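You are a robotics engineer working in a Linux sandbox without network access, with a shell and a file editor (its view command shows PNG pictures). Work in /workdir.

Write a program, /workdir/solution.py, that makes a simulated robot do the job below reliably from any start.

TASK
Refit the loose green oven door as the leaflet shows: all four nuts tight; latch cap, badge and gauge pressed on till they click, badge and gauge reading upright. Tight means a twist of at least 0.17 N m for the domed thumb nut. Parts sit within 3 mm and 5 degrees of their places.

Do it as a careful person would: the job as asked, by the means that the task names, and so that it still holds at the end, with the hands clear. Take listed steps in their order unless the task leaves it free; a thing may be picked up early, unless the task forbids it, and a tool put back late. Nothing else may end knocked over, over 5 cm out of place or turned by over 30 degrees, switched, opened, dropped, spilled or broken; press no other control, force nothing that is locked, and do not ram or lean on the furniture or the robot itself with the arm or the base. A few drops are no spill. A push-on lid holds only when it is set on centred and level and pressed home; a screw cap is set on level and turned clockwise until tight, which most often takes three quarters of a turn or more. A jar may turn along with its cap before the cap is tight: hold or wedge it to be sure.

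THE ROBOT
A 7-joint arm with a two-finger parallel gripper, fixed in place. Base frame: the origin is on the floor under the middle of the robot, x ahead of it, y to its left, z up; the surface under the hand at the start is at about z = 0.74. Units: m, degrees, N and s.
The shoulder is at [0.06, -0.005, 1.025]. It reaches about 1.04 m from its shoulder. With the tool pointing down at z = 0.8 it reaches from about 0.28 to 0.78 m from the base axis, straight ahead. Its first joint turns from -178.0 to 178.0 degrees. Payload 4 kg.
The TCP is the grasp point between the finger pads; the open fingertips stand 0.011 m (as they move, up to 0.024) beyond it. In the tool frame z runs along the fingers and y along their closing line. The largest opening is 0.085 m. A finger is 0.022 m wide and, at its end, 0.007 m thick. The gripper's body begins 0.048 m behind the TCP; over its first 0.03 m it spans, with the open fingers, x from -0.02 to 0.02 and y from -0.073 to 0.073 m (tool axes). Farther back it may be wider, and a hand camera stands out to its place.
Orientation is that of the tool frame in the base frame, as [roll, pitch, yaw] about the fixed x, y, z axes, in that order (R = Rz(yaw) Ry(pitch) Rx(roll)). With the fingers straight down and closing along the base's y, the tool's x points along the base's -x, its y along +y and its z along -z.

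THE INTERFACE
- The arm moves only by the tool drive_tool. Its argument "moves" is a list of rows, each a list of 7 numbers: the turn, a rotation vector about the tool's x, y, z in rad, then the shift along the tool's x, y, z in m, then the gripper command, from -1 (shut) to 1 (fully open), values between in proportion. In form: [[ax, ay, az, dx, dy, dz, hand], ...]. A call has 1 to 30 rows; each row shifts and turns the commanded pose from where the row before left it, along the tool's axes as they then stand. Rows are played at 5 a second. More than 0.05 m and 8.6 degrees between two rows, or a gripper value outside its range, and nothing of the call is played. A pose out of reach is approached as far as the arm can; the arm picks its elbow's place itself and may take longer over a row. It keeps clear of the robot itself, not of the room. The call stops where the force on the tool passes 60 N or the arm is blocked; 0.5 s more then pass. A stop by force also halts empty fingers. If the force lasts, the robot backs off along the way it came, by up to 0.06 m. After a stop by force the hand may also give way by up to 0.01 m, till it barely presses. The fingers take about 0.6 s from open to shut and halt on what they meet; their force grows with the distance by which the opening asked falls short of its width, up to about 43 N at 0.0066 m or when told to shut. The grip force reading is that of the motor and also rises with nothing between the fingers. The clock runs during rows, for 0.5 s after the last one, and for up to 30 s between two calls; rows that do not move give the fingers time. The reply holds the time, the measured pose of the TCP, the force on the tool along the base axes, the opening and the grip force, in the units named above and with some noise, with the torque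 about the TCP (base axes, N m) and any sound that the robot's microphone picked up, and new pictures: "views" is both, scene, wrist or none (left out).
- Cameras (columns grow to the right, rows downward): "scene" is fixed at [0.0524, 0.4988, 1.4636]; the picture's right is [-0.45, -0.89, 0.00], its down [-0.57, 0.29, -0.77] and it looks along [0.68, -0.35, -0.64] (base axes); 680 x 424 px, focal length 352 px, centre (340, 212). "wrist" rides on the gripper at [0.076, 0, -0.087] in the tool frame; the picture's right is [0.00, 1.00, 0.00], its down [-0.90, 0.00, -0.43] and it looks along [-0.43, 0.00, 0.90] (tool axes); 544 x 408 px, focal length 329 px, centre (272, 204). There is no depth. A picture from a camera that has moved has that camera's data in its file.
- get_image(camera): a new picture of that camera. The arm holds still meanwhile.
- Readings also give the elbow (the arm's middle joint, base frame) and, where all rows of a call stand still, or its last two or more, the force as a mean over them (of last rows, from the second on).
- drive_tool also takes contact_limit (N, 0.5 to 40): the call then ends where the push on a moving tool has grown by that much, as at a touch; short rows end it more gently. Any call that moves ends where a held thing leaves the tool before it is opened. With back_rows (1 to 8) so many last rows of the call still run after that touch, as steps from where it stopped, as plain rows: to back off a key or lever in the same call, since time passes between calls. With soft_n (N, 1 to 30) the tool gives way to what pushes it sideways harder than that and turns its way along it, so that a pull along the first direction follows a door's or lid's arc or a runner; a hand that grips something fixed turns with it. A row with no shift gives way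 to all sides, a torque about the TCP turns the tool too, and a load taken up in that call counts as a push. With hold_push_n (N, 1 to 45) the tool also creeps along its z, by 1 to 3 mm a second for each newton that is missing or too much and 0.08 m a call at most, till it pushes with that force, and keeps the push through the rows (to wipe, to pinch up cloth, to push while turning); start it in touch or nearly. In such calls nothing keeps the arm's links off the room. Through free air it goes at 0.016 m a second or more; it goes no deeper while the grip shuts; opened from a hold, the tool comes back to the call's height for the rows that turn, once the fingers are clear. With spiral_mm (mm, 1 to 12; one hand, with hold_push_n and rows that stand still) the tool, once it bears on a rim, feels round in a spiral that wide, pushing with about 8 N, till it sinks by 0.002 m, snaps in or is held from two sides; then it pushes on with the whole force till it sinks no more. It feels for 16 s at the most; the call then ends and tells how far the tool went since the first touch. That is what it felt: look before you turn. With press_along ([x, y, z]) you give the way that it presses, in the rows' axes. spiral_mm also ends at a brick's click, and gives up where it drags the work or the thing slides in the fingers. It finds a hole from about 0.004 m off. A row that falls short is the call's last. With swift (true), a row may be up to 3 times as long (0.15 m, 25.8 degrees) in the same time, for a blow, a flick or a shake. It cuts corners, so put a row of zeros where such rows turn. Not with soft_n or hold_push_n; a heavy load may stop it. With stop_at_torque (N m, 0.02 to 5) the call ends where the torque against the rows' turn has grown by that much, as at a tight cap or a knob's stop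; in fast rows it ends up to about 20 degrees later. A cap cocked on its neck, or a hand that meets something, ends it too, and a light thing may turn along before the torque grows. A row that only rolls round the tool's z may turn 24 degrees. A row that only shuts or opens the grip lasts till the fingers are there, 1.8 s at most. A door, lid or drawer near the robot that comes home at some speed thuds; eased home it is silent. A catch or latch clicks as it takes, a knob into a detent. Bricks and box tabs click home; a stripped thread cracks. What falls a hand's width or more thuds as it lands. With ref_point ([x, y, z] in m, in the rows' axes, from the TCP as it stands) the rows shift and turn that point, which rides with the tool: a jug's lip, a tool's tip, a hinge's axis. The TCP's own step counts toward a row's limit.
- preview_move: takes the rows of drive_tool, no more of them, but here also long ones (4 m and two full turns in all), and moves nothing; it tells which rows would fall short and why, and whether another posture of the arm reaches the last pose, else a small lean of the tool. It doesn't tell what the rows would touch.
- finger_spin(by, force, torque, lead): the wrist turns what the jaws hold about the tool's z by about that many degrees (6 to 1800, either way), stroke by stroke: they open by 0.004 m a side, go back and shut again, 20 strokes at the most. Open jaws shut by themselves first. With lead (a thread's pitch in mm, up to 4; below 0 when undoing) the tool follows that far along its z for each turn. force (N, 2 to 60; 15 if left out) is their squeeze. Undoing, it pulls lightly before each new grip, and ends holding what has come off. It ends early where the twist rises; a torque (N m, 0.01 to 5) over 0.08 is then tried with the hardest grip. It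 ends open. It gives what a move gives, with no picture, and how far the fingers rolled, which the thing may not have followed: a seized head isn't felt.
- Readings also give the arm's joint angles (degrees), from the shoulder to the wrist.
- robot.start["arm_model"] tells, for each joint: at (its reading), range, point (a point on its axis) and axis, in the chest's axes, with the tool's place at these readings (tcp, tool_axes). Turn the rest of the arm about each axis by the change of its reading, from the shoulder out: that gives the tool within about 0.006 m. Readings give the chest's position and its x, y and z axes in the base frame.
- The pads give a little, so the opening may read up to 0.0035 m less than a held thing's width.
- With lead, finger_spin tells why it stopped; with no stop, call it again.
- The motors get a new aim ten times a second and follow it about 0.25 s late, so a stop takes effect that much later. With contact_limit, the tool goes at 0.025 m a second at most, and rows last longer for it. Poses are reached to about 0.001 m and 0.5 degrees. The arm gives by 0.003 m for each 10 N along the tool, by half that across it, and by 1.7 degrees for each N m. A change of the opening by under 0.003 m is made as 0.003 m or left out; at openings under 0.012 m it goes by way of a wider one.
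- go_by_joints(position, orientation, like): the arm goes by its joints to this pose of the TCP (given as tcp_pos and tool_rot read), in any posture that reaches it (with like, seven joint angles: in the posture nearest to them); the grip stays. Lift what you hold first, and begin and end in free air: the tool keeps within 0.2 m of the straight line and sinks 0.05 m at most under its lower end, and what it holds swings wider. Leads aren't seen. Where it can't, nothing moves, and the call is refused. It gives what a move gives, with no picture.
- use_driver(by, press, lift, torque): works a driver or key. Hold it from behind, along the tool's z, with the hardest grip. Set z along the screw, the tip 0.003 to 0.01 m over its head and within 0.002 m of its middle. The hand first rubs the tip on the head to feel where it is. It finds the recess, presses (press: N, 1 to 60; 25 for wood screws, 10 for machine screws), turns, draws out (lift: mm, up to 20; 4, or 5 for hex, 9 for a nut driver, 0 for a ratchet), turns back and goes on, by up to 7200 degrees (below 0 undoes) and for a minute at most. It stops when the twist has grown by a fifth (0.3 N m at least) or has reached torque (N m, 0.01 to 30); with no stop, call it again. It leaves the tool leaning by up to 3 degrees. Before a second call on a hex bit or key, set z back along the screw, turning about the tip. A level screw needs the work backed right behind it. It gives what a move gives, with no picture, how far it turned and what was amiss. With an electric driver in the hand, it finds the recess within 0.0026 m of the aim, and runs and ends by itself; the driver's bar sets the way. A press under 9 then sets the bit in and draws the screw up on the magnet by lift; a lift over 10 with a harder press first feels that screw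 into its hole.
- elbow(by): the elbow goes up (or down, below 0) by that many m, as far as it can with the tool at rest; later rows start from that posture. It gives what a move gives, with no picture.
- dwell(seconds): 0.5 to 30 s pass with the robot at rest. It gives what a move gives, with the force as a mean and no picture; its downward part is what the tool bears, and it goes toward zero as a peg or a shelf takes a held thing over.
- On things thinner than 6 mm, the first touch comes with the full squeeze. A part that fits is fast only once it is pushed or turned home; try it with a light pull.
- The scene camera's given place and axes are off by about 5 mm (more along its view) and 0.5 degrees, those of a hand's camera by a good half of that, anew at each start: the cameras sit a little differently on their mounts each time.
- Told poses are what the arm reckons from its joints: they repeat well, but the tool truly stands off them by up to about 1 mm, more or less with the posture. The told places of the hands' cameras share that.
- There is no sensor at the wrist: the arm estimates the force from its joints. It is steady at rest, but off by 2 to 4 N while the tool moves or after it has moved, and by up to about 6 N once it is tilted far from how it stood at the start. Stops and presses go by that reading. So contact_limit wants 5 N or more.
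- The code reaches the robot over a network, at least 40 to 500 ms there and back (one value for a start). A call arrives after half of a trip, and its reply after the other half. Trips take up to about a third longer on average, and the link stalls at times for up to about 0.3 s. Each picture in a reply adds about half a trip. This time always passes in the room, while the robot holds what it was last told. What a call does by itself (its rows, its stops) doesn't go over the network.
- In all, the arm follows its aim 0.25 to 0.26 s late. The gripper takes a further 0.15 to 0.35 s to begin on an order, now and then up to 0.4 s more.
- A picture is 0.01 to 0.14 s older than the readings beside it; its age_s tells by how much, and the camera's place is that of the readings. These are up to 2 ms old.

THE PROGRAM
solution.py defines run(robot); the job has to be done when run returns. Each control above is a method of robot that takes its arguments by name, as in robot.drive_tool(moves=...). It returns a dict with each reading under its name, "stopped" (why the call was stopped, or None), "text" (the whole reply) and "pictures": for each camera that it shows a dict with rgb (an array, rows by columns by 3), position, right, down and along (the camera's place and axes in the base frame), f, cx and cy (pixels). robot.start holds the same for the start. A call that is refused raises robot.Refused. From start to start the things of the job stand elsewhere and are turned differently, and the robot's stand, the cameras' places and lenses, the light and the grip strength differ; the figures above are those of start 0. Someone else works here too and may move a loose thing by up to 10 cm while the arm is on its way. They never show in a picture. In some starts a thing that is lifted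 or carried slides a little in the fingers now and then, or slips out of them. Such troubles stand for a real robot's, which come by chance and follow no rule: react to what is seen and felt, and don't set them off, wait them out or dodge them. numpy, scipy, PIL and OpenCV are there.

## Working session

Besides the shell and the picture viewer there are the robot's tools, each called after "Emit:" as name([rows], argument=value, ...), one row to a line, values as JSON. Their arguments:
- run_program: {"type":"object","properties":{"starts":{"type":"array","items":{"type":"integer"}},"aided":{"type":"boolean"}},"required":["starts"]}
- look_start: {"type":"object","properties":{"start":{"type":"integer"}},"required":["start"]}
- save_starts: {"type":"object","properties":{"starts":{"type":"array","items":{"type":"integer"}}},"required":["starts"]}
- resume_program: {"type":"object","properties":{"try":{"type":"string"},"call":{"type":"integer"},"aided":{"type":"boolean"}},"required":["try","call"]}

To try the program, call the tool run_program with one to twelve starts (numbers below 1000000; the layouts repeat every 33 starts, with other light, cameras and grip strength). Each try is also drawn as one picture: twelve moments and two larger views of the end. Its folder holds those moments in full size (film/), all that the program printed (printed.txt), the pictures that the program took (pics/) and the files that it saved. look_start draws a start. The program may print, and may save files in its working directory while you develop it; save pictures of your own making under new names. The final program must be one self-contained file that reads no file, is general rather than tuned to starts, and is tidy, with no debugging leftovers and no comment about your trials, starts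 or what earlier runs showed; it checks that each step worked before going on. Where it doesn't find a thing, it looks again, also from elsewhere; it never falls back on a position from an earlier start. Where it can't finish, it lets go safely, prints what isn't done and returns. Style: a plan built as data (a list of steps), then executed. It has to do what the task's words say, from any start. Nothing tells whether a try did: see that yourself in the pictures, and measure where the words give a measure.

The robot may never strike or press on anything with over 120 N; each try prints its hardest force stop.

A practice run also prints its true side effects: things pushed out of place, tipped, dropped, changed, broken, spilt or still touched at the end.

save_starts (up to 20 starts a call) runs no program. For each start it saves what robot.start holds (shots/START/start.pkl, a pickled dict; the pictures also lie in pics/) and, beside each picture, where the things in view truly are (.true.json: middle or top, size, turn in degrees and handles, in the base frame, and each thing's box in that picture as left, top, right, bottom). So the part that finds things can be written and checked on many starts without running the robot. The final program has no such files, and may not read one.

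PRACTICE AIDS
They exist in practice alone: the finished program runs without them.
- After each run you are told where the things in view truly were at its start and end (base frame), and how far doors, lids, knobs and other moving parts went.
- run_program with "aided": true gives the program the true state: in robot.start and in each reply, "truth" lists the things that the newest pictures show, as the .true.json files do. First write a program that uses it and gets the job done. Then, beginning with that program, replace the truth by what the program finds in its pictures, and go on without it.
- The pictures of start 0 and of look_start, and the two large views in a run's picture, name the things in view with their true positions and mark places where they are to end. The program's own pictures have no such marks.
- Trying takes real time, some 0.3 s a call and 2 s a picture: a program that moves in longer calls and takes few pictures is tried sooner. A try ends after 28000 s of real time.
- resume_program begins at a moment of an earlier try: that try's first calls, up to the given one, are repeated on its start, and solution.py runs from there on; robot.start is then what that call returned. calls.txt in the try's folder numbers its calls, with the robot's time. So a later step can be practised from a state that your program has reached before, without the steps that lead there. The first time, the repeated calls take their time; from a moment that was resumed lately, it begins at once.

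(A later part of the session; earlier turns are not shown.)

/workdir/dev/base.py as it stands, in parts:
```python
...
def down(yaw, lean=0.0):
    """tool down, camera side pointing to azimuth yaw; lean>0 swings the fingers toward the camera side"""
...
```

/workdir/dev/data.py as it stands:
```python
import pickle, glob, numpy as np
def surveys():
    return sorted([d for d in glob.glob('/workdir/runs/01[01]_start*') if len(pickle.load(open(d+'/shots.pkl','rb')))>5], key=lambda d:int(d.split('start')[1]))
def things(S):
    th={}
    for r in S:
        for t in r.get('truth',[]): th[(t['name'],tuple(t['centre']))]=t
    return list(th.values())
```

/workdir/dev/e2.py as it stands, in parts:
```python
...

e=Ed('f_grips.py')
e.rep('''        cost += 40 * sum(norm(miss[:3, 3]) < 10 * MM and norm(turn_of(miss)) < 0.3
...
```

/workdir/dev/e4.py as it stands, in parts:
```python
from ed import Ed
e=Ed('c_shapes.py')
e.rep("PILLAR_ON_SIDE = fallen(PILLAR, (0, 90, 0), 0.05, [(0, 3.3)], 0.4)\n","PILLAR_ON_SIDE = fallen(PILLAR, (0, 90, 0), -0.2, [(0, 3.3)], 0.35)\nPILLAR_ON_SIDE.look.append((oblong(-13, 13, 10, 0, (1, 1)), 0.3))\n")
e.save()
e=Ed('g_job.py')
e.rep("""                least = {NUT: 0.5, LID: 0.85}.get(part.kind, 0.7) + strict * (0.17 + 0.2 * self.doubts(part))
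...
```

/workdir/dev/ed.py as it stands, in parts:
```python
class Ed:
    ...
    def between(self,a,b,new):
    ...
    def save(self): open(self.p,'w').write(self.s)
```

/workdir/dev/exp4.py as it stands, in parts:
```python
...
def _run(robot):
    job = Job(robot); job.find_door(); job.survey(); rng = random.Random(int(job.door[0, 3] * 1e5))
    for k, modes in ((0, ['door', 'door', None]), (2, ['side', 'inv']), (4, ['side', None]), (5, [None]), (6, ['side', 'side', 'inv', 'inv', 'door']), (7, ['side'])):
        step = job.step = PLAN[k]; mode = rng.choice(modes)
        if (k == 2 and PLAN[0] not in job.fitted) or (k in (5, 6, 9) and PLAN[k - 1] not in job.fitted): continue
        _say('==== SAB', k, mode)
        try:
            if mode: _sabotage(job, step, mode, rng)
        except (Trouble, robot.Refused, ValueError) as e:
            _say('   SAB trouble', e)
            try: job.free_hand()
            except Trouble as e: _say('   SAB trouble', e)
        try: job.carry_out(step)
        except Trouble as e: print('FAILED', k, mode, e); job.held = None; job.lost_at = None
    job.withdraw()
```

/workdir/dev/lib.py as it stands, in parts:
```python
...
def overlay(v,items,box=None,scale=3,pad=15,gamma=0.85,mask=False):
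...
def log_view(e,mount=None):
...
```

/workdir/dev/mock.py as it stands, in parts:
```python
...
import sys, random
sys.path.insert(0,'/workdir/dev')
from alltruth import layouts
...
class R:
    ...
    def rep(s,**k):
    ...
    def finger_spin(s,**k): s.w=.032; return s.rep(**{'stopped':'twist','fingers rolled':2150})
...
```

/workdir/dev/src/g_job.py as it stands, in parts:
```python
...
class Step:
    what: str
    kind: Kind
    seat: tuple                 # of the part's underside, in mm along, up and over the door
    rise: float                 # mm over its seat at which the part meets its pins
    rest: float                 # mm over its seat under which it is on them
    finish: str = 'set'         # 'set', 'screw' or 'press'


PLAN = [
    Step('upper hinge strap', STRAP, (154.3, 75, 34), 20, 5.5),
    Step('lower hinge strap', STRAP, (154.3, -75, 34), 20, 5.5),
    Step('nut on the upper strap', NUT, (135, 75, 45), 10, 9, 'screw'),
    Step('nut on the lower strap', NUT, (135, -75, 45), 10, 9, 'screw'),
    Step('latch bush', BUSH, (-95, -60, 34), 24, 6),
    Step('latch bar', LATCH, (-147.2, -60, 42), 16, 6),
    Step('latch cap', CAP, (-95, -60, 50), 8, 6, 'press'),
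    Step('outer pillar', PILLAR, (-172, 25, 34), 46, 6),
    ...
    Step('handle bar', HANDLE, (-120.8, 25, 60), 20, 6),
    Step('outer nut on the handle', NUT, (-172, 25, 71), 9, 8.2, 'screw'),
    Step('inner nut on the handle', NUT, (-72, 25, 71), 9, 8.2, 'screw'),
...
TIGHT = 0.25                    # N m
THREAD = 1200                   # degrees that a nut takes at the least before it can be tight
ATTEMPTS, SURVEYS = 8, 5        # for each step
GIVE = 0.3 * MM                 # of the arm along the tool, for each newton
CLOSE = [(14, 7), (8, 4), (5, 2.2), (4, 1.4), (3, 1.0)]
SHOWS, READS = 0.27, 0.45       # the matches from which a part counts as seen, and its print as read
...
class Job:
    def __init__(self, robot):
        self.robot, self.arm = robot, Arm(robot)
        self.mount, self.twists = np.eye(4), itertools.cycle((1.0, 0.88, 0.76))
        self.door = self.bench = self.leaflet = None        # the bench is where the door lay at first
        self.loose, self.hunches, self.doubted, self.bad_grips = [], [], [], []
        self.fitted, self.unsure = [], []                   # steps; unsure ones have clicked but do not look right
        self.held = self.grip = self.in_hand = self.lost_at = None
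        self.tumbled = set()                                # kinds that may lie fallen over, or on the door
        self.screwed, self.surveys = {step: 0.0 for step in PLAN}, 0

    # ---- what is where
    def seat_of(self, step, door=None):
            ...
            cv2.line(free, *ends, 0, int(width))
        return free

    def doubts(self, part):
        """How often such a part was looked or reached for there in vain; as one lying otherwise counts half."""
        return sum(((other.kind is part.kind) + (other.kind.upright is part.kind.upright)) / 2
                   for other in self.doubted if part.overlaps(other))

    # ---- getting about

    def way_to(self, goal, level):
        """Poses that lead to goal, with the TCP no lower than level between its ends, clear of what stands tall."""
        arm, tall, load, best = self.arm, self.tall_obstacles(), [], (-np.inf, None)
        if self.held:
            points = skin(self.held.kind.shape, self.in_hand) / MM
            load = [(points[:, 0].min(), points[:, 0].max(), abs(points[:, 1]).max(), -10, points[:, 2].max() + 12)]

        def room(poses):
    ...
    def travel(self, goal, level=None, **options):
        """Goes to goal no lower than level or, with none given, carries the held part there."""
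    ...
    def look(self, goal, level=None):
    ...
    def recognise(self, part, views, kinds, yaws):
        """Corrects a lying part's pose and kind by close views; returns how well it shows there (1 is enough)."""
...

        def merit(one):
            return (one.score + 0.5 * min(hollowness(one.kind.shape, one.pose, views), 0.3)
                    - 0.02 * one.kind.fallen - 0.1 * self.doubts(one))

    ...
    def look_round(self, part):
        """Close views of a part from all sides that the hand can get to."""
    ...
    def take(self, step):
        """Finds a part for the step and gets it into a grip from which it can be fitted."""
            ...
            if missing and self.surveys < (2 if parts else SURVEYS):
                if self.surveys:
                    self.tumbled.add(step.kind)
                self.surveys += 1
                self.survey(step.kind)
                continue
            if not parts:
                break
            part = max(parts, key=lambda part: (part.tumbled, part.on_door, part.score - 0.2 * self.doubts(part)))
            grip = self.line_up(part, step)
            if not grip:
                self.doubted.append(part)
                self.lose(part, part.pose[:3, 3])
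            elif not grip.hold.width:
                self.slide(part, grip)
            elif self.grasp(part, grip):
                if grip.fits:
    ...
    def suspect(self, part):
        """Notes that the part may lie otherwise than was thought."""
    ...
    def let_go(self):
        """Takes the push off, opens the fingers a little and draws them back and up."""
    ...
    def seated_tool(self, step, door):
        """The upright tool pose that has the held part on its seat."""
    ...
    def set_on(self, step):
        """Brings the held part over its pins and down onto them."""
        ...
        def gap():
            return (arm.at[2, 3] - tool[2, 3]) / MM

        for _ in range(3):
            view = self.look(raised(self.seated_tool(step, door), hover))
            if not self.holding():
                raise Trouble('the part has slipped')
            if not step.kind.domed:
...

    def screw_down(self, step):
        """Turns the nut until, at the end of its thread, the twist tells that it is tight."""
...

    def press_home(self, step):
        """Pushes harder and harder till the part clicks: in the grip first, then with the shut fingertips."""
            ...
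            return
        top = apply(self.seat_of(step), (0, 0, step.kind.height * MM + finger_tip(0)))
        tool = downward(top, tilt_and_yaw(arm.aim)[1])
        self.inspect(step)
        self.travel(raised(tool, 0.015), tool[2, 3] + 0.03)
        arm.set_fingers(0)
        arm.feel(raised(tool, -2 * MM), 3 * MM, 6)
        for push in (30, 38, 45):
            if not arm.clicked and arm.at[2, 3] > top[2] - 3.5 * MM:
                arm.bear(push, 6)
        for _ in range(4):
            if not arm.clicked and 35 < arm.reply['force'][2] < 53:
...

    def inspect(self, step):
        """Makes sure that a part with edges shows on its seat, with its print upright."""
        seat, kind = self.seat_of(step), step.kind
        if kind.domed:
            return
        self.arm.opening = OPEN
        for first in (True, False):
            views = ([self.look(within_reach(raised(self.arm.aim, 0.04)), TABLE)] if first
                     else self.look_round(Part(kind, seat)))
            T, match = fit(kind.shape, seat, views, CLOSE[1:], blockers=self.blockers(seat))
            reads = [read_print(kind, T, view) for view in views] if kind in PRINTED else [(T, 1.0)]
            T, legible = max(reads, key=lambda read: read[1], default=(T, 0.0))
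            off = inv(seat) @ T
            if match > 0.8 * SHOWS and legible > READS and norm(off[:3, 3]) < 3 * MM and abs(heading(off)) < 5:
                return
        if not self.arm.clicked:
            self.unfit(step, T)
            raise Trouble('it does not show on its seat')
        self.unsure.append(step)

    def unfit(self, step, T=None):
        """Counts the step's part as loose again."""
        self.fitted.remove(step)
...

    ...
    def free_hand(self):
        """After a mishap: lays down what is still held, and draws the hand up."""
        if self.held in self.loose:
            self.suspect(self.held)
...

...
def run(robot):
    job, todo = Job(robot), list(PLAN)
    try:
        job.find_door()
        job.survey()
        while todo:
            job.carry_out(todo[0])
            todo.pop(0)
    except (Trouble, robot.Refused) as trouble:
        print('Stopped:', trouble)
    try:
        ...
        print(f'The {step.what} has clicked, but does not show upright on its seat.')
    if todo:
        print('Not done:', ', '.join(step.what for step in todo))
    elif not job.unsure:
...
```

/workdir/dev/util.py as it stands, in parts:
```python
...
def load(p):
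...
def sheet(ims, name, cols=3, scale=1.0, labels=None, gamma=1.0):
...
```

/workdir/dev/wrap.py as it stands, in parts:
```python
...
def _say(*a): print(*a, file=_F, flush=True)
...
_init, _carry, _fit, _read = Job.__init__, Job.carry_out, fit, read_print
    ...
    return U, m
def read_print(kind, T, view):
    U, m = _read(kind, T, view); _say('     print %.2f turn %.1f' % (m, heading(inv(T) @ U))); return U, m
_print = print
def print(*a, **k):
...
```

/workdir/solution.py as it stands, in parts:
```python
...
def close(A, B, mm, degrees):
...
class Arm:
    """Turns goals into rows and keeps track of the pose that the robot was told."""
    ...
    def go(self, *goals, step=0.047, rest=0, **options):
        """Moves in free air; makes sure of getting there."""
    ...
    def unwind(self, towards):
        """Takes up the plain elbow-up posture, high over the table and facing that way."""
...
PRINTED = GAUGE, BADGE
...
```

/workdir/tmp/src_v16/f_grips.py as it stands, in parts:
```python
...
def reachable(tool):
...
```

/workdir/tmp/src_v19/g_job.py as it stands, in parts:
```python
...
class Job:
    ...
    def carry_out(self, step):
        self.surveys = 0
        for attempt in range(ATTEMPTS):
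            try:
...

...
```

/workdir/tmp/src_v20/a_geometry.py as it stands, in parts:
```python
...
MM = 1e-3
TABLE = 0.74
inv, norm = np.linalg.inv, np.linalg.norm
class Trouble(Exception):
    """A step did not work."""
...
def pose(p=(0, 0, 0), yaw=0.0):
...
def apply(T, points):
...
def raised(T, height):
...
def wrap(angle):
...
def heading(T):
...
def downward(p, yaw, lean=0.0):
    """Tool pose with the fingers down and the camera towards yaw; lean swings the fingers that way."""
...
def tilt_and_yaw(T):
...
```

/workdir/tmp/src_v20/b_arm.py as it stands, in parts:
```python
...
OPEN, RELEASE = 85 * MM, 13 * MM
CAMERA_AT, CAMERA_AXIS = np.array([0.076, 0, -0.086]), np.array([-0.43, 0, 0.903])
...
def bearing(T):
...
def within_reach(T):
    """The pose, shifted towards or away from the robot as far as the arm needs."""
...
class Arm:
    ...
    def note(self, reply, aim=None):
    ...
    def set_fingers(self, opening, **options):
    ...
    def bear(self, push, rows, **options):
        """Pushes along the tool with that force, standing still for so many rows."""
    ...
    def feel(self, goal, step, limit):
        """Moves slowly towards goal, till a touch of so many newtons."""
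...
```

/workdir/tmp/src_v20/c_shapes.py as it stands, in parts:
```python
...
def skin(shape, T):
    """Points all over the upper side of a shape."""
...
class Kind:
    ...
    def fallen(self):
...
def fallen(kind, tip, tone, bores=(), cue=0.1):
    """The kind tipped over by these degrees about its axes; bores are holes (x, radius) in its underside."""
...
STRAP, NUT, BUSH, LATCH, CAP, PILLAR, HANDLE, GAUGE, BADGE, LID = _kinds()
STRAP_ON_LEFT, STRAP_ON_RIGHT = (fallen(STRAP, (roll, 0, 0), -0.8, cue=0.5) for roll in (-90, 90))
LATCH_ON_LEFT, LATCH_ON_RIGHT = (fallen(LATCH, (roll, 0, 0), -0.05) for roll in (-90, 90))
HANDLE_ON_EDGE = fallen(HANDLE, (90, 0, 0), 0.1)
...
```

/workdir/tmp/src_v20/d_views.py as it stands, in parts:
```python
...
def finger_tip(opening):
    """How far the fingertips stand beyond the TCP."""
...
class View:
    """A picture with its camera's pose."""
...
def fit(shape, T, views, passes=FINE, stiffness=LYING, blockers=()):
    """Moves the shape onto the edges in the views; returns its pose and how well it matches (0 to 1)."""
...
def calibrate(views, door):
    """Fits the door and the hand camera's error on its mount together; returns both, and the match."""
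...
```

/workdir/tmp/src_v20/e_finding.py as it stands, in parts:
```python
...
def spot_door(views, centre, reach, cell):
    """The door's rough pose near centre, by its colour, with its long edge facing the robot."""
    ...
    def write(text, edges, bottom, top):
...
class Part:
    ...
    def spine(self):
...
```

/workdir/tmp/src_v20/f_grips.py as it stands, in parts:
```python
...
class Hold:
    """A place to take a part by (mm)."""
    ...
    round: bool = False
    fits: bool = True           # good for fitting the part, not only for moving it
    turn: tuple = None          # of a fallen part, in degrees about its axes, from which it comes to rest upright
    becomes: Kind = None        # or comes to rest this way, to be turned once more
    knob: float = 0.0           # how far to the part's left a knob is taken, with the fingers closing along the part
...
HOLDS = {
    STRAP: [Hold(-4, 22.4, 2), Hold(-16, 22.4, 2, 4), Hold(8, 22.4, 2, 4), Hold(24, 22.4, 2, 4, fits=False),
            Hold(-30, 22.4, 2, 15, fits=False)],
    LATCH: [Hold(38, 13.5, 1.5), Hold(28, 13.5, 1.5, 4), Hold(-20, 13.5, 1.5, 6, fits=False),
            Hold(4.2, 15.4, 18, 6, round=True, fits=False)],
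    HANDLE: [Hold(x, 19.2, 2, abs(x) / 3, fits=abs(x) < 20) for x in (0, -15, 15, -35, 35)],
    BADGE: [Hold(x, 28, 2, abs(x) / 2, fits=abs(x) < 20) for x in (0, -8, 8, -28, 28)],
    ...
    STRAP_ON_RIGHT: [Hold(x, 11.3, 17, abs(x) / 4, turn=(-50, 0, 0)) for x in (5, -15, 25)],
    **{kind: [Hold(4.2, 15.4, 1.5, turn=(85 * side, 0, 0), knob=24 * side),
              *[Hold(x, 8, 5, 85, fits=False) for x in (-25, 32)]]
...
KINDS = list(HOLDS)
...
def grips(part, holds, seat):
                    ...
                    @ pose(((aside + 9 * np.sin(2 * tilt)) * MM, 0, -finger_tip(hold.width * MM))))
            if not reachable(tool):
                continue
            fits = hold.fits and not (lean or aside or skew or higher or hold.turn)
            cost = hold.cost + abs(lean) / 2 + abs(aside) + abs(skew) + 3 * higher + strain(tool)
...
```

View /workdir/runs/030_start1011/film.png

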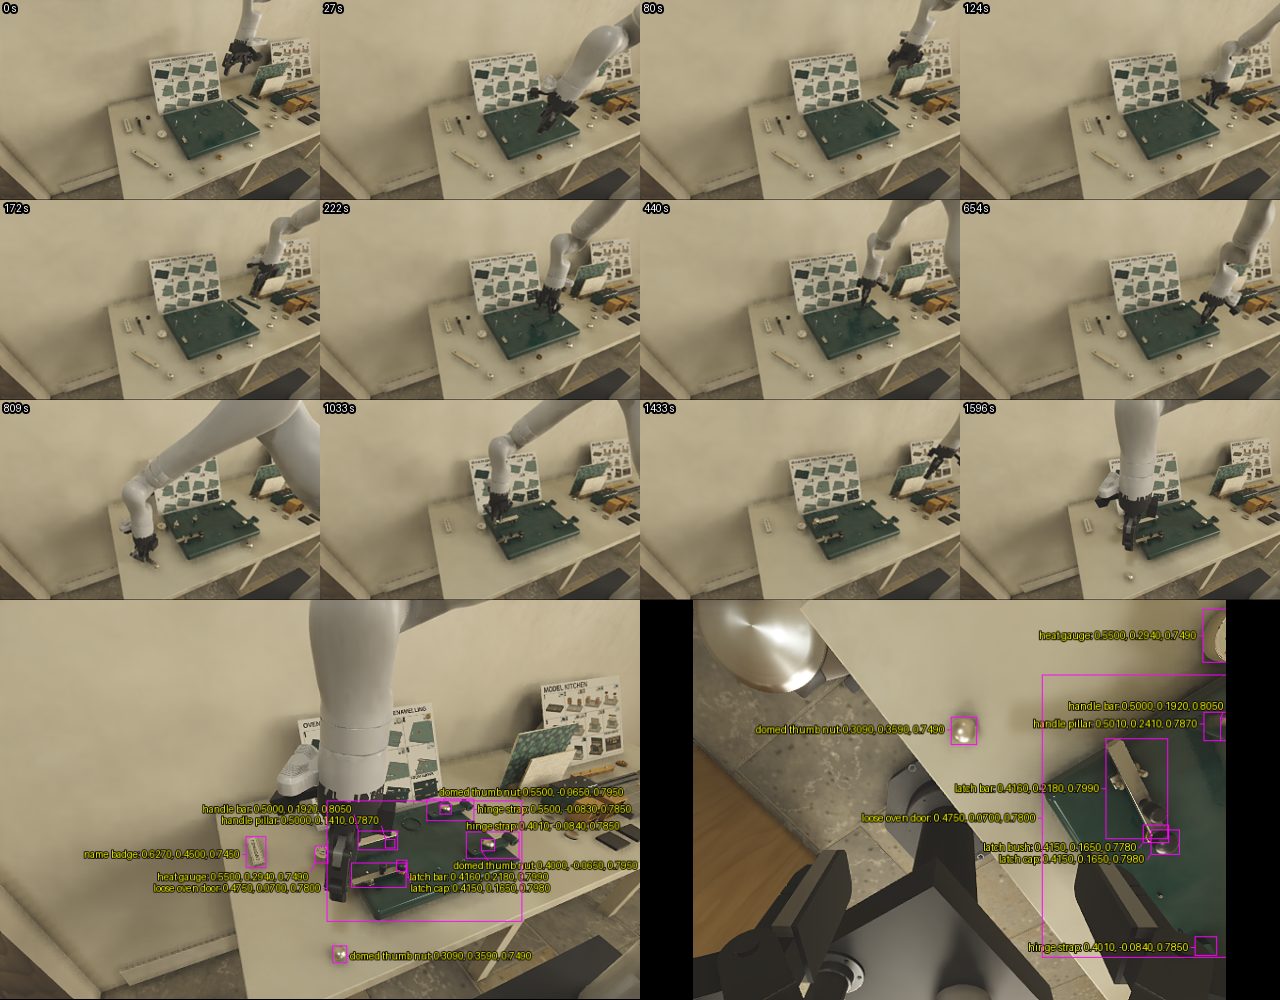

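```bash
cd /workdir/dev; cat ed.py; cat > /tmp/e1.py <<'E'
import sys; sys.path.insert(0,'/workdir/dev')
from ed import Ed
e=Ed('c_shapes.py')
e.rep("""LATCH_ON_LEFT, LATCH_ON_RIGHT = (fallen""","""STRAP_INVERTED = fallen(STRAP, (179.8, 0, 8), -0.8, [(-52.3, 3.75), (-19.3, 3.75)], 0.5)     # propped on its knuckle
LATCH_ON_LEFT, LATCH_ON_RIGHT = (fallen""")
e.save()
e=Ed('f_grips.py')
e.rep("""    fits: bool = True           # good for fitting the part, not only for moving it
""","""    fits: bool = True           # good for fitting the part, not only for moving it
    lean: float = 45.0          # degrees; a hand that leans more has the part by the pads' corners, and it droops
""")
e.rep("""    STRAP: [Hold(-4, 22.4, 2), Hold(-16, 22.4, 2, 4), Hold(8, 22.4, 2, 4), Hold(24, 22.4, 2, 4, fits=False),
            Hold(-30, 22.4, 2, 15, fits=False)],""","""    STRAP: [Hold(-4, 22.4, 2), Hold(-16, 22.4, 2, 4, lean=30), Hold(8, 22.4, 2, 4), Hold(24, 22.4, 2, 4, fits=False),
            Hold(-30, 22.4, 2, 15, fits=False, lean=15)],""")
e.rep("""    HANDLE: [Hold(x, 19.2, 2, abs(x) / 3, fits=abs(x) < 20) for x in (0, -15, 15, -35, 35)],""",
"""    HANDLE: [Hold(x, 19.2, 2, abs(x) / 3, fits=abs(x) < 20, lean=60 - abs(x)) for x in (0, -15, 15, -35, 35)],""")
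e.rep("""    **{kind: [Hold(4.2, 15.4, 1.5, turn""","""    STRAP_INVERTED: [Hold(20, 22.4, 9, turn=(0, -105, 0))],
    **{kind: [Hold(4.2, 15.4, 1.5, turn""")
e.rep("""            if not reachable(tool):
                continue
            fits = hold.fits""","""            if abs(lean) > hold.lean or not reachable(tool):
                continue
            fits = hold.fits""")
e.save()
e=Ed('g_job.py')
e.rep("""    finish: str = 'set'         # 'set', 'screw' or 'press'
""","""    finish: str = 'set'         # 'set', 'screw' or 'press'
    secures: str = None         # the earlier step whose part lies loose till this one is done
""")
e.rep("(135, 75, 45), 10, 9, 'screw')","(135, 75, 45), 10, 9, 'screw', 'upper hinge strap')")
e.rep("(135, -75, 45), 10, 9, 'screw')","(135, -75, 45), 10, 9, 'screw', 'lower hinge strap')")
e.rep("(-95, -60, 50), 8, 6, 'press')","(-95, -60, 50), 8, 6, 'press', 'latch bar')")
e.rep("(-172, 25, 71), 9, 8.2, 'screw')","(-172, 25, 71), 9, 8.2, 'screw', 'handle bar')")
e.rep("""THREAD = 1200                   # degrees that a nut takes at the least before it can be tight
""","")
e.rep("""        self.fitted, self.unsure = [], []                   # steps; unsure ones have clicked but do not look right
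""","""        self.todo, self.fitted = list(PLAN), []             # steps; a fitted one has its part on the pins
        self.unsure = []                                    # steps that have clicked but do not look right
""")
e.rep("""        self.screwed, self.surveys = {step: 0.0 for step in PLAN}, 0
""","""        self.surveys = 0
""")
e.rep("""    # ---- getting about
""","""    def merit(self, part):
        \"\"\"Which of several like parts to take first; one beside a fitted part waits, as that may be loose yet.\"\"\"
        gaps = [cKDTree(skin(step.kind.shape, self.seat_of(step))[:, :2]).query(part.spine()[:, :2])[0].min()
                for step in self.fitted]
        return min(gaps, default=1.0) > 0.04, part.tumbled, part.on_door, part.score - 0.2 * self.doubts(part)

    # ---- getting about
""".replace('def merit','def priority'))
e.rep("max(parts, key=lambda part: (part.tumbled, part.on_door, part.score - 0.2 * self.doubts(part)))","max(parts, key=self.priority)")
e.rep("""            return (arm.at[2, 3] - tool[2, 3]) / MM

        for _ in range(3):
""","""            return (arm.at[2, 3] - tool[2, 3]) / MM

        for under in [other for other in self.fitted if other.what == step.secures]:
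            self.inspect(under, raised(self.seated_tool(step, door), hover + 0.035))
        for _ in range(3):
""")
e.between("    def screw_down(self, step):","    def press_home(self, step):",'''    def touch_top(self, step):
        """Feels for the part's top with the shut fingertips; returns how far it stands over its place, in mm."""
        arm, top = self.arm, apply(self.seat_of(step), (0, 0, step.kind.height * MM + finger_tip(0)))
        tool = downward(top, tilt_and_yaw(arm.aim)[1])
        self.travel(raised(tool, 0.018), top[2] + 0.025)
        arm.set_fingers(0)
        arm.feel(raised(tool, -4.5 * MM), 3 * MM, 6)
        if arm.at[2, 3] > top[2] + 2 * MM:
            arm.bear(8, 3)
        return (arm.at[2, 3] - top[2]) / MM

    def screw_down(self, step):
        """Turns the nut until the twist tells that it is tight, and feels whether it is right down."""
        arm = self.arm
        if not self.held:
            tips = max(self.touch_top(step), 0) + 2.5
            self.let_go()
            middle = apply(self.seat_of(step), (0, 0, tips * MM + finger_tip(NUT.width * MM)))
            tool = downward(middle, bearing(downward(middle, 0)))
            arm.opening = (NUT.width + 14) * MM
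            self.travel(raised(tool, 0.03), tool[2, 3] + 0.04, rest=3)
            arm.feel(tool, 5 * MM, 8)
        self.held = None
        for _ in range(12):
            reply = arm.note(self.robot.finger_spin(by=300, force=15, torque=TIGHT, lead=1.0))
            arm.opening, tight = arm.width, 'twist' in (reply['stopped'] or '')
            if tight or arm.width < (NUT.width - 5) * MM:
                break
        self.let_go()
        proud = self.touch_top(step)
        if not tight and not -3.5 < proud < 4.5:
            self.unfit(step)
        if not tight or proud > 3:
            raise Trouble('the nut does not run down and get tight')

''')
e.rep("""        top = apply(self.seat_of(step), (0, 0, step.kind.height * MM + finger_tip(0)))
        tool = downward(top, tilt_and_yaw(arm.aim)[1])
        self.inspect(step)
        self.travel(raised(tool, 0.015), tool[2, 3] + 0.03)
        arm.set_fingers(0)
        arm.feel(raised(tool, -2 * MM), 3 * MM, 6)
        for push in (30, 38, 45):
            if not arm.clicked and arm.at[2, 3] > top[2] - 3.5 * MM:
                arm.bear(push, 6)
""","""        self.inspect(step, raised(arm.aim, 0.04))
        if self.touch_top(step) > -3.5:
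            for push in (30, 38, 45):
                if not arm.clicked:
                    arm.bear(push, 6)
""")
e.rep('''    def inspect(self, step):
        """Makes sure that a part with edges shows on its seat, with its print upright."""
        seat, kind = self.seat_of(step), step.kind
        if kind.domed:
            return
        self.arm.opening = OPEN
        for first in (True, False):
            views = ([self.look(within_reach(raised(self.arm.aim, 0.04)), TABLE)] if first
                     else self.look_round(Part(kind, seat)))
''','''    def inspect(self, step, stand):
        """Makes sure, from stand or else from all sides, that a part with edges is on its seat, its print upright."""
        seat, kind = self.seat_of(step), step.kind
        if kind.domed:
            return
        if not self.held:
            self.arm.opening = OPEN
        for first in (True, False):
            views = ([self.look(within_reach(stand), None if self.held else TABLE)] if first
                     else self.look_round(Part(kind, seat)))
''')
e.rep("""        if not self.arm.clicked:
            self.unfit(step, T)""","""        if step.finish != 'press' or not self.arm.clicked:
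            self.unfit(step, T)""")
e.between('''        """Counts the step's part as loose again."""''','''        if self.held in self.loose:''','''        """Counts the step's part as loose again, and the step as still to do."""
        self.fitted.remove(step)
        self.todo = [other for other in PLAN if other is step or other in self.todo]
        self.loose.append(Part(step.kind, self.seat_of(step) if T is None else T))
        self.suspect(self.loose[-1])

    # ---- working through the plan

    def carry_out(self, step):
        if step not in self.fitted:
            self.take(step)
            self.set_on(step)
        if step.finish == 'screw':
            self.screw_down(step)
        if step.finish == 'press':
            self.press_home(step)
        else:
            self.let_go()
        self.inspect(step, raised(self.arm.aim, 0.04))

    def work(self):
        """Carries out the steps in their order; one that fails or comes undone is tried again."""
        attempts, mishap = dict.fromkeys(PLAN, 0), False
        while self.todo:
            step = self.todo[0]
            attempts[step] += 1
            if attempts[step] > ATTEMPTS:
                raise Trouble(f'gave up on the {step.what}')
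            try:
                if mishap:
                    self.free_hand()
                self.carry_out(step)
                self.todo.remove(step)
                self.surveys, self.hunches, mishap = 0, [], False
            except (Trouble, self.robot.Refused) as trouble:
                print(f'{step.what}: {trouble}')
                mishap = True

    def free_hand(self):
        """After a mishap: reads where the arm is, lays down what is still held, and draws the hand up."""
        self.arm.note(self.robot.dwell(seconds=0.5))
''')
e.rep("""    job, todo = Job(robot), list(PLAN)
""","""    job = Job(robot)
""")
e.rep("""        while todo:
            job.carry_out(todo[0])
            todo.pop(0)
""","""        job.work()
""")
e.rep("""    if todo:
        print('Not done:', ', '.join(step.what for step in todo))""","""    if job.todo:
        print('Not done:', ', '.join(step.what for step in job.todo))""")
e.save()
E
python /tmp/e1.py; sed -n '/def unfit/,$p' src/g_job.py | head -70; cat mock.py
```

```text
class Ed:
    def __init__(self,p): self.p='/workdir/dev/src/'+p; self.s=open(self.p).read()
    def rep(self,a,b,n=1):
        c=self.s.count(a); assert c==n or (n==0 and c),(a,c); self.s=self.s.replace(a,b); return self
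    def between(self,a,b,new):
        assert self.s.count(a)==1,(a,self.s.count(a))
        i=self.s.index(a); j=self.s.index(b,i+1) if b else len(self.s); self.s=self.s[:i]+new+self.s[j:]; return self
    def save(self): open(self.p,'w').write(self.s)
    def unfit(self, step, T=None):
        """Counts the step's part as loose again, and the step as still to do."""
        self.fitted.remove(step)
        self.todo = [other for other in PLAN if other is step or other in self.todo]
        self.loose.append(Part(step.kind, self.seat_of(step) if T is None else T))
        self.suspect(self.loose[-1])

    # ---- working through the plan

    def carry_out(self, step):
        if step not in self.fitted:
            self.take(step)
            self.set_on(step)
        if step.finish == 'screw':
            self.screw_down(step)
        if step.finish == 'press':
            self.press_home(step)
        else:
            self.let_go()
        self.inspect(step, raised(self.arm.aim, 0.04))

    def work(self):
        """Carries out the steps in their order; one that fails or comes undone is tried again."""
        attempts, mishap = dict.fromkeys(PLAN, 0), False
        while self.todo:
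            step = self.todo[0]
            attempts[step] += 1
            if attempts[step] > ATTEMPTS:
                raise Trouble(f'gave up on the {step.what}')
            try:
                if mishap:
                    self.free_hand()
                self.carry_out(step)
                self.todo.remove(step)
                self.surveys, self.hunches, mishap = 0, [], False
            except (Trouble, self.robot.Refused) as trouble:
                print(f'{step.what}: {trouble}')
                mishap = True

    def free_hand(self):
        """After a mishap: reads where the arm is, lays down what is still held, and draws the hand up."""
        self.arm.note(self.robot.dwell(seconds=0.5))
        if self.held in self.loose:
            self.suspect(self.held)
            if self.holding():
                return self.put_down()
            self.lose(self.held, (self.arm.at @ self.in_hand)[:3, 3])
        if self.held or self.arm.at[2, 3] < TABLE + 0.12 and not self.arm.cramped:
            self.let_go()

    def withdraw(self):
        self.free_hand()
        if self.arm.cramped:
            self.arm.straighten()
        self.arm.opening = OPEN
        self.arm.go(within_reach(raised(self.arm.aim, max(TABLE + 0.24 - self.arm.aim[2, 3], 0))))


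def run(robot):
    job = Job(robot)
    try:
        job.find_door()
        job.survey()
        job.work()
    except (Trouble, robot.Refused) as trouble:
        print('Stopped:', trouble)
    try:
        job.withdraw()
    except (Trouble, robot.Refused) as trouble:
        print('The hand could not be drawn clear:', trouble)
# a kinematic stand-in for the robot: runs the program's logic with vision stubbed out by the truth
import sys, random
sys.path.insert(0,'/workdir/dev')
from alltruth import layouts
src=open('/workdir/solution.py').read(); G={'__name__':'sol'}; exec(compile(src,'solution.py','exec'),G); globals().update({k:v for k,v in G.items() if not k.startswith('__')})
NAMES={'hinge strap':STRAP,'domed thumb nut':NUT,'latch bush':BUSH,'latch bar':LATCH,'latch cap':CAP,'handle pillar':PILLAR,'handle bar':HANDLE,'heat gauge':GAUGE,'name badge':BADGE,'model hotplate lid':LID}
tp=lambda t: pose((*t['centre'][:2],t['foot_top_z'][0]),t['yaw'])
TH=layouts()[int(sys.argv[1])]
class R:
    class Refused(Exception): pass
    def __init__(s): s.T=downward((.45,0,1.05),0); s.w=.085; s.t=0; s.start=s.rep()
    def rep(s,**k):
        pic=dict(rgb=np.zeros((408,544,3),np.uint8),f=329,cx=272,cy=204,position=apply(s.T,CAMERA_AT),right=s.T[:3,1],down=s.T[:3,:3]@(-.903,0,-.43),along=s.T[:3,:3]@CAMERA_AXIS)
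        return {'t':s.t,'tcp_pos':s.T[:3,3].tolist(),'tool_rot':Rot.from_matrix(s.T[:3,:3]).as_euler('xyz',degrees=True).tolist(),'force':[0,0,0],'grip_width':s.w,'stopped':None,'joint angles':[0,0,0,0,0,0,winding(s.T)],'pictures':{'wrist':pic} if k.pop('pic',0) else {},'heard':'snap',**k}
    def drive_tool(s,moves,**k):
        assert len(moves)<=30
        for m in moves:
            assert norm(m[:3])<np.radians(8.6) and norm(m[3:6])<.05,m
            s.T=s.T@screw(m[3:6],m[:3]); s.t+=.2; s.w=(m[6]+1)/2*.085
            assert G['lowest'](s.T,max(s.w-.013,0.01))>TABLE-.012,('low',G['lowest'](s.T,s.w))
        j=G['_JOB'][0]
        if s.w<.001:
            f=sys._getframe(1)
            while f and f.f_code.co_name!='shut_on': f=f.f_back
            s.w=(f.f_locals['grip'] if f else j.grip).hold.width*MM
        return s.rep(pic='views' in k)
    def go_by_joints(s,position,orientation,like): s.T=screw(position,Rot.from_euler('xyz',orientation,degrees=True).as_rotvec()); return s.rep()
    def preview_move(s,moves):
        assert len(moves)<=30
        return {}
    def finger_spin(s,**k): s.w=.032; return s.rep(**{'stopped':'twist','fingers rolled':2150})
def find_door(self):
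    self.door=self.bench=[tp(t) for t in TH if t['name']=='loose oven door'][0]
    self.leaflet=([tp(t)@pose((0,-.0965,0)) for t in TH if t['name']=='leaflet']+[self.door@pose((0,.18,0))])[0]
    self.loose=[Part(NAMES[t['name']],tp(t)) for t in TH if t['name'] in NAMES]
Job.find_door=find_door; Job.survey=lambda self:None
_lose=Job.lose
def lose(self,part,place): self.gone=part; _lose(self,part,place)
Job.lose=lose; Job.find=lambda self,*a,**k:self.loose.append(self.gone)
G['_fit']=lambda shape,T,*a,**k:(T,.5); G['_read']=lambda k,T,v:(T,.8)
run(R())
```

```bash
cd /workdir/dev; cat > /tmp/e2.py <<'E'
import sys; sys.path.insert(0,'/workdir/dev')
from ed import Ed
e=Ed('g_job.py')
e.rep("return min(gaps, default=1.0) > 0.04, part.tumbled, part.on_door, part.score","return part.on_door, min(gaps, default=1.0) > 0.04, part.tumbled, part.score")
e.rep("raise Trouble('it does not show on its seat')","raise Trouble(f'the {kind.name} does not show on its seat')")
e.save()
E
python /tmp/e2.py
python - <<'E'
s=open('/workdir/dev/wrap.py').read()
s=s.replace("""def read_print(kind, T, view):
    U, m = _read(kind, T, view);""","""_touch = Job.touch_top
def _new_touch(self, step):
    p = _touch(self, step); _say('     proud %.1f' % p)
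    return min(p, 0) if PLAN.index(step) in QUICK else p
Job.touch_top = _new_touch
def read_print(kind, T, view):
    U, m = _read(kind, T, view);""")
open('/workdir/dev/wrap.py','w').write(s)
s=open('/workdir/dev/mock.py').read()
s=s.replace("    def preview_move","    def dwell(s,seconds): return s.rep()\n    def preview_move")
open('/workdir/dev/mock.py','w').write(s)
E
./build.sh dev "[]"; cd ../tmp; for l in 3 13 19; do python ../dev/mock.py $l; done
cat >> /workdir/dev/lib.py <<'E'
import json
def pic_view(run,i,mount=np.eye(4),opening=OPEN):
    p=json.load(open(f'/workdir/runs/{run}/pics/{i:03d}_wrist.json')); p['rgb']=cv2.imread(f'/workdir/runs/{run}/pics/{i:03d}_wrist.png')[...,::-1]
    C=np.eye(4); C[:3,:3]=np.transpose([p['right'],p['down'],p['along']]); C[:3,3]=p['position']
    N=np.eye(4); N[:3,:3]=np.transpose([(0,1,0),(-.903,0,-.43),CAMERA_AXIS]); N[:3,3]=CAMERA_AT
    return View(p,mount,C@inv(N),opening)
def pic_ids(run): return [int(f[-13:-10]) for f in sorted(glob.glob(f'/workdir/runs/{run}/pics/*_wrist.png'))]
def pic_door(run,centre):
    ids=pic_ids(run)[1:12]; views=[pic_view(run,i) for i in ids]
    return calibrate(views, spot_door(views,centre,400,4)[0])
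E
cat > /tmp/t7.py <<'E'
import sys; sys.path.insert(0,'/workdir/dev')
from lib import *
run='030_start1003'
door,mount,m=pic_door(run,(0.428,0.385,0.74)); print(m)
class RR: start=dict(tcp_pos=[.5,0,1],tool_rot=[180,0,180],stopped=None)
j=Job(RR()); j.door=j.bench=door; j.mount=mount
T=pose((0.494,0.31,TABLE+0.034),-36)
ims=[]
for ids in ([41],[42],[41,42,45],[45,46,48],[57,59,60],[89,91,96],[84,85,86]):
    views=[pic_view(run,i,mount) for i in ids]; out=[]
    for k in [k for k in KINDS if k.upright is STRAP]:
        p=Part(STRAP,T); s=j.recognise(p,views,[k],(0,180)); out.append('%.2f'%s)
        if k is STRAP_INVERTED: ims.append(overlay(views[0],[(k.shape,p.pose)],scale=2))
    print(ids,out)
sheet(ims,'a',cols=7)
E
python /tmp/t7.py
```

```text
1857 ../solution.py
The door is refitted.
The door is refitted.
The door is refitted.
0.559397094636263
[41] ['1.65', '0.90', '1.08', '1.61']
[42] ['1.42', '0.98', '1.03', '1.79']
[41, 42, 45] ['1.49', '0.90', '0.91', '1.80']
[45, 46, 48] ['1.90', '1.02', '1.03', '2.12']
[57, 59, 60] ['0.98', '0.83', '0.85', '1.80']
[89, 91, 96] ['1.41', '0.69', '0.72', '1.62']
[84, 85, 86] ['1.16', '0.80', '0.79', '1.65']
```

View /workdir/tmp/a.png

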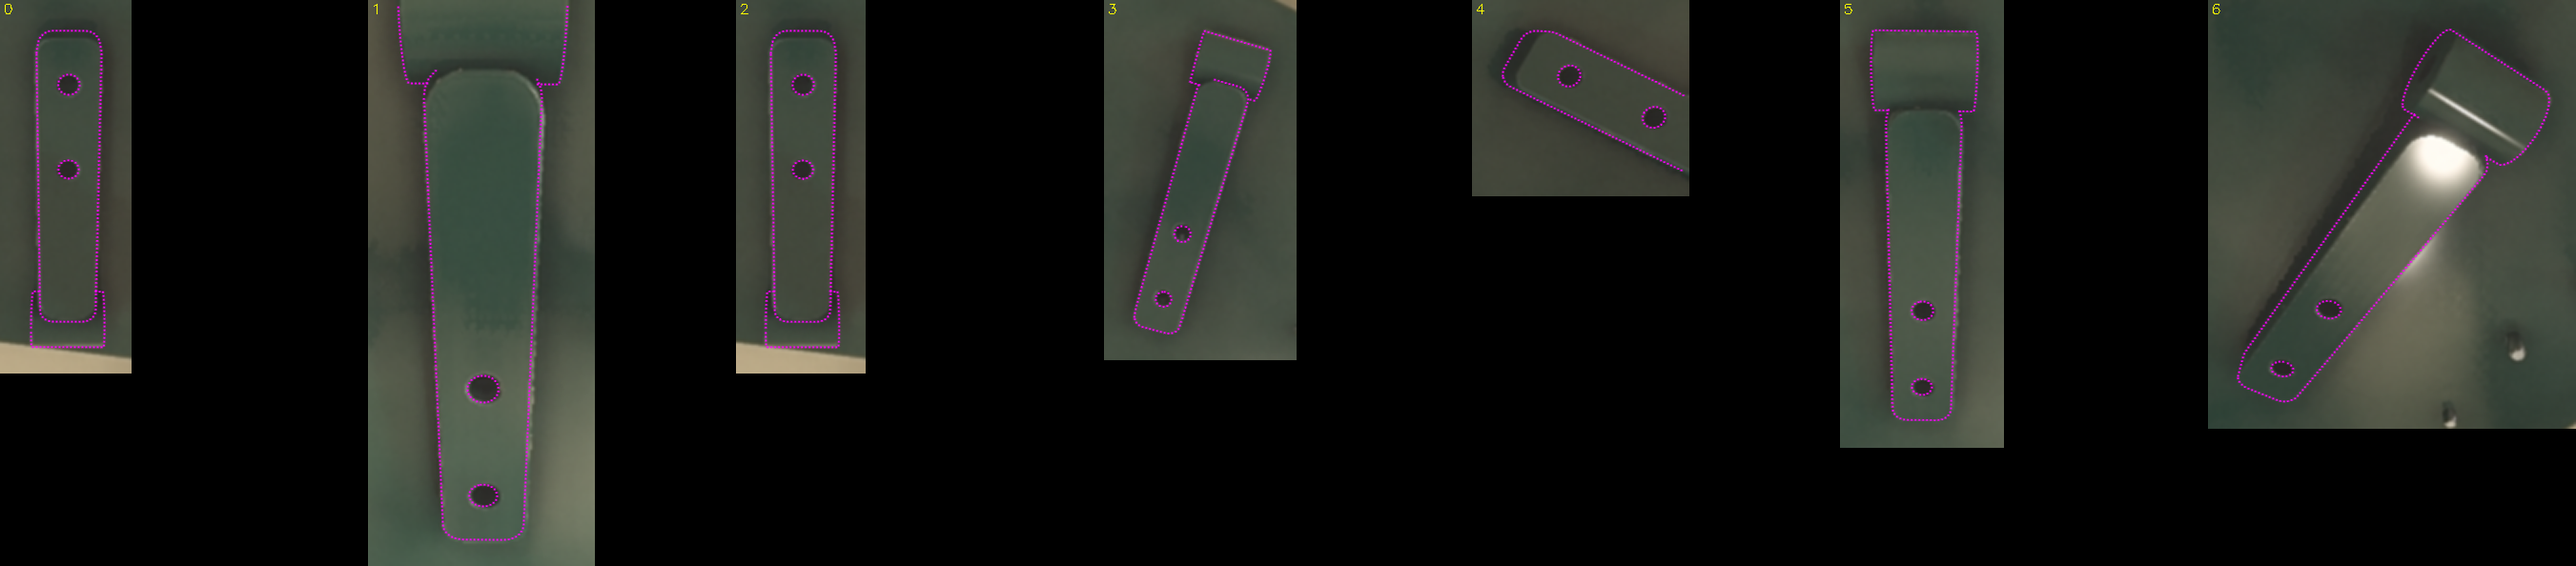

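```bash
cd /workdir/dev; cat > /tmp/t8.py <<'E'
import sys,os; sys.path.insert(0,'/workdir/dev')
from lib import *
class RR: start=dict(tcp_pos=[.5,0,1],tool_rot=[180,0,180],stopped=None)
res=[]; und=[]
for d in sorted(glob.glob('/workdir/runs/01[6-9]*')+glob.glob('/workdir/runs/02*')):
    if not os.path.exists(d+'/log.pkl'): continue
    L=pickle.load(open(d+'/log.pkl','rb')); name=os.path.basename(d)
    pics=[(i,e) for i,e in enumerate(L) if 'wrist' in (e['reply'].get('pictures') or {}) and e.get('door') is not None]
    # examine views of straps
    if len(res)<22:
      for n,(i,e) in enumerate(pics):
        if e['step'] in (0,1) and e.get('fits') and e['fits'][0][0]=='recognise' and n>3 and not any(x.get('fits') for _,x in pics[n-3:n]) and e['in_hand'] is None:
            j=Job(RR()); j.door=j.bench=e['door']; views=[log_view(x) for _,x in pics[n-3:n+1]]
            T=e['fits'][0][1]
            if norm(views[0].pose[:2,3]-T[:2,3])>0.2: continue
            out=[]
            for k in [k for k in KINDS if k.upright is STRAP]:
                p=Part(STRAP,T); out.append(round(j.recognise(p,views,[k],(0,180)),2))
            res.append(out); print(name,i,'door' if T[2,3]>.75 else 'table',out,flush=True)
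    if name[:3] in ('025','028','029'):
      seen=set()
      for i,e in pics:
        s=e['step']
        if s in (2,3,6,10) and s not in seen and e['in_hand'] is not None and e.get('fits') and e['fits'][0][0]=='sight_door':
            seen.add(s); u=PLAN[{2:0,3:1,6:5,10:9}[s]]; seat=e['door']@pose(np.array(u.seat)*MM)
            bl=[(PLAN[k].kind.shape,e['door']@pose(np.array(PLAN[k].seat)*MM)) for k in range(s) if PLAN[k] is not u]
            T,m=fit(u.kind.shape,seat,[log_view(e)],CLOSE[1:],blockers=bl); off=inv(seat)@T
            und.append((s,round(m,2),round(norm(off[:3,3])*1000,1),round(heading(off),1),name))
for s in (2,3,6,10):
    a=[u for u in und if u[0]==s]; print(s,len(a),'match',np.percentile([u[1] for u in a],[0,10,50,100]),'off',np.percentile([u[2] for u in a],[50,90,100]),'deg',np.percentile([abs(u[3]) for u in a],[50,90,100]))
run='030_start1009'; door,mount,m=pic_door(run,(0.475,0.07,0.74)); seat=door@pose(np.array(PLAN[1].seat)*MM)
for i in (53,153,63,65,74,138):
    T,m=fit(STRAP.shape,seat,[pic_view(run,i,mount,0.024 if i==153 else OPEN)],CLOSE[1:]); off=inv(seat)@T; print(i,round(m,2),(off[:3,3]*1000).round(1),round(heading(off),1))
E
timeout 560 python /tmp/t8.py
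```

```text
016_start201 27 door [np.float64(2.14), np.float64(1.07), np.float64(1.11), np.float64(2.15)]
016_start209 30 door [np.float64(1.84), np.float64(0.74), np.float64(0.72), np.float64(1.79)]
016_start211 39 table [np.float64(1.9), np.float64(0.84), np.float64(0.8), np.float64(1.77)]
024_start212 49 door [np.float64(1.73), np.float64(0.82), np.float64(0.72), np.float64(1.24)]
024_start212 76 door [np.float64(0.54), np.float64(0.61), np.float64(0.6), np.float64(0.53)]
024_start212 85 door [np.float64(0.71), np.float64(1.01), np.float64(0.97), np.float64(0.57)]
024_start212 93 table [np.float64(2.05), np.float64(0.71), np.float64(0.64), np.float64(1.4)]
024_start213 31 door [np.float64(1.7), np.float64(0.81), np.float64(0.98), np.float64(1.26)]
024_start214 31 door [np.float64(1.28), np.float64(0.8), np.float64(0.97), np.float64(1.01)]
024_start215 33 door [np.float64(1.42), np.float64(1.08), np.float64(0.88), np.float64(1.09)]
024_start216 33 door [np.float64(1.85), np.float64(0.72), np.float64(0.69), np.float64(1.23)]
024_start217 33 door [np.float64(1.55), np.float64(0.76), np.float64(0.68), np.float64(1.13)]
024_start218 31 door [np.float64(1.65), np.float64(0.72), np.float64(0.84), np.float64(1.3)]
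024_start219 32 table [np.float64(2.18), np.float64(0.88), np.float64(0.7), np.float64(1.25)]
024_start221 32 door [np.float64(1.56), np.float64(0.84), np.float64(0.67), np.float64(1.27)]
024_start222 33 door [np.float64(1.52), np.float64(0.78), np.float64(0.58), np.float64(1.18)]
025_start308 37 table [np.float64(2.5), np.float64(0.76), np.float64(0.75), np.float64(2.35)]
028_start331 31 door [np.float64(1.48), np.float64(0.92), np.float64(1.04), np.float64(1.08)]
028_start332 33 table [np.float64(2.01), np.float64(1.01), np.float64(1.07), np.float64(1.29)]
028_start333 23 table [np.float64(2.28), np.float64(0.92), np.float64(0.92), np.float64(1.79)]
028_start336 37 table [np.float64(2.1), np.float64(0.78), np.float64(0.49), np.float64(1.46)]
028_start338 34 table [np.float64(1.87), np.float64(0.96), np.float64(0.95), np.float64(1.24)]
2 24 match [0.32  0.34  0.365 0.44 ] off [0.6  1.48 2.8 ] deg [0.45 1.98 2.7 ]
3 24 match [0.31  0.313 0.36  0.42 ] off [0.9  1.44 2.7 ] deg [0.4  1.64 2.5 ]
6 24 match [0.07  0.282 0.44  0.51 ] off [0.75 1.2  1.6 ] deg [0.2  1.23 2.3 ]
10 23 match [0.3   0.336 0.48  0.54 ] off [3.8  4.48 5.7 ] deg [0.2 0.4 0.9]
53 0.46 [-0.4  1.3  0. ] -0.2
153 0.18 [ 0.3 -1.2  0. ] 4.0
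63 0.18 [-1.9 -3.3 -0. ] 5.8
65 0.17 [ 0.3 -1.2  0. ] 4.4
74 0.17 [-1.7 -1.5  0. ] 4.7
138 0.17 [ 2.5  2.6 -0. ] 2.7
```

```bash
cd /workdir/dev; cat > /tmp/e3.py <<'E'
import sys; sys.path.insert(0,'/workdir/dev')
from ed import Ed
e=Ed('g_job.py')
e.rep("""            off = inv(seat) @ T
            if match > 0.8 * SHOWS and legible > READS and norm(off[:3, 3]) < 3 * MM and abs(heading(off)) < 5:
""","""            if match > 0.8 * SHOWS and legible > READS and close(seat, T, 3 if kind in PRINTED else 6, 5):
""")
e.save()
E
python /tmp/e3.py; ./build.sh dev "[]"; cat >> ../solution.py <<'E'
_i2 = Job.__init__
def _ii(self, robot): _i2(self, robot); self.todo = PLAN[:3]
Job.__init__ = _ii
E
```

```text
1856 ../solution.py
```

Emit:
resume_program(try="030_start1003", call=28, aided=true)

```text
start 1003: the program ran to its end; ended at 85 s after 0 calls; force stops 0; side effects: none; picture: runs/035_start1003/film.png
truly, at the start (base frame, m): hinge strap middle [0.697, 0.274, 0.751], turned 37.0 degrees; hinge strap middle [0.79, 0.249, 0.751], turned 44.0 degrees; handle pillar middle [0.274, 0.73, 0.753], turned -158.0 degrees; handle pillar middle [0.136, 0.644, 0.753], turned 19.0 degrees; handle bar middle [0.279, 0.603, 0.745], turned 43.0 degrees; latch bush middle [0.173, 0.485, 0.744], turned 70.0 degrees; latch bar middle [0.2, 0.668, 0.757], turned -48.0 degrees; domed thumb nut middle [0.608, -0.004, 0.749], turned -175.0 degrees; domed thumb nut middle [0.511, 0.058, 0.749], turned -125.0 degrees; domed thumb nut middle [0.382, 0.181, 0.749], turned -4.0 degrees; domed thumb nut middle [0.639, 0.057, 0.749], turned 12.0 degrees; latch cap middle [0.169, 0.549, 0.747], turned -54.0 degrees; name badge middle [0.343, 0.767, 0.745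], turned 169.0 degrees; heat gauge middle [0.05, 0.535, 0.749], turned -22.0 degrees; model hotplate lid middle [0.665, 0.014, 0.746], turned -43.0 degrees; loose oven door middle [0.428, 0.385, 0.78], turned -45.0 degrees
truly, at the end (base frame, m): hinge strap middle [0.697, 0.274, 0.751], turned 38.0 degrees; hinge strap middle [0.494, 0.31, 0.781], turned -36.0 degrees; handle pillar middle [0.274, 0.73, 0.753], turned -158.0 degrees; handle pillar middle [0.136, 0.644, 0.753], turned 19.0 degrees; handle bar middle [0.279, 0.603, 0.745], turned 43.0 degrees; latch bush middle [0.173, 0.485, 0.744], turned 70.0 degrees; latch bar middle [0.2, 0.668, 0.757], turned -48.0 degrees; domed thumb nut middle [0.608, -0.004, 0.749], turned -175.0 degrees; domed thumb nut middle [0.511, 0.058, 0.749], turned -125.0 degrees; domed thumb nut middle [0.382, 0.181, 0.749], turned -4.0 degrees; domed thumb nut middle [0.639, 0.057, 0.749], turned 12.0 degrees; latch cap middle [0.169, 0.549, 0.747], turned -54.0 degrees; name badge middle [0.343, 0.767, 0.745], turned 169.0 degrees; heat gauge middle [0.05, 0.535, 0.749], turned -22.0 degrees; loose oven door middle [0.427, 0.385, 0.78], turned -45.0 degrees; leaflet middle [0.61, 0.578, 0.873], turned -46.0 degrees
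Traceback (most recent call last):
  File "solution.py", line 1853, in run
    try: _run(_Spy(robot))
         ~~~~^^^^^^^^^^^^^
  File "solution.py", line 1773, in run
    job.find_door()
    ~~~~~~~~~~~~~^^
  File "solution.py", line 1233, in find_door
    picture = self.robot.start['pictures']['scene']
              ~~~~~~~~~~~~~~~~~~~~~~~~~~~~^^^^^^^^^
KeyError: 'scene'
```

```bash
cd /workdir/runs; grep -v "\['travel'\]\|\['lift\|fit " 035_start1003/log.txt | cut -c1-175 | tail -90
```

```text
!! Traceback (most recent call last):
  File "solution.py", line 1853, in run
    try: _run(_Spy(robot))
         ~~~~^^^^^^^^^^^^^
  File "solution.py", line 1773, in run
    job.find_door()
    ~~~~~~~~~~~~~^^
  File "solution.py", line 1233, in find_door
    picture = self.robot.start['pictures']['scene']
              ~~~~~~~~~~~~~~~~~~~~~~~~~~~~^^^^^^^^^
KeyError: 'scene'

real 0
```

```bash
cd /workdir; cat >> solution.py <<'E'
_r2 = run
def run(robot):
    a = Arm(robot); a.opening = OPEN; a.go(raised(a.aim, 0.15)); a.unwind(-50)
    robot.start = robot.get_image(camera='scene')
    robot.start = {**a.reply, 'pictures': robot.start['pictures']}
    _r2(robot)
E
```

```text
(no output)
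```

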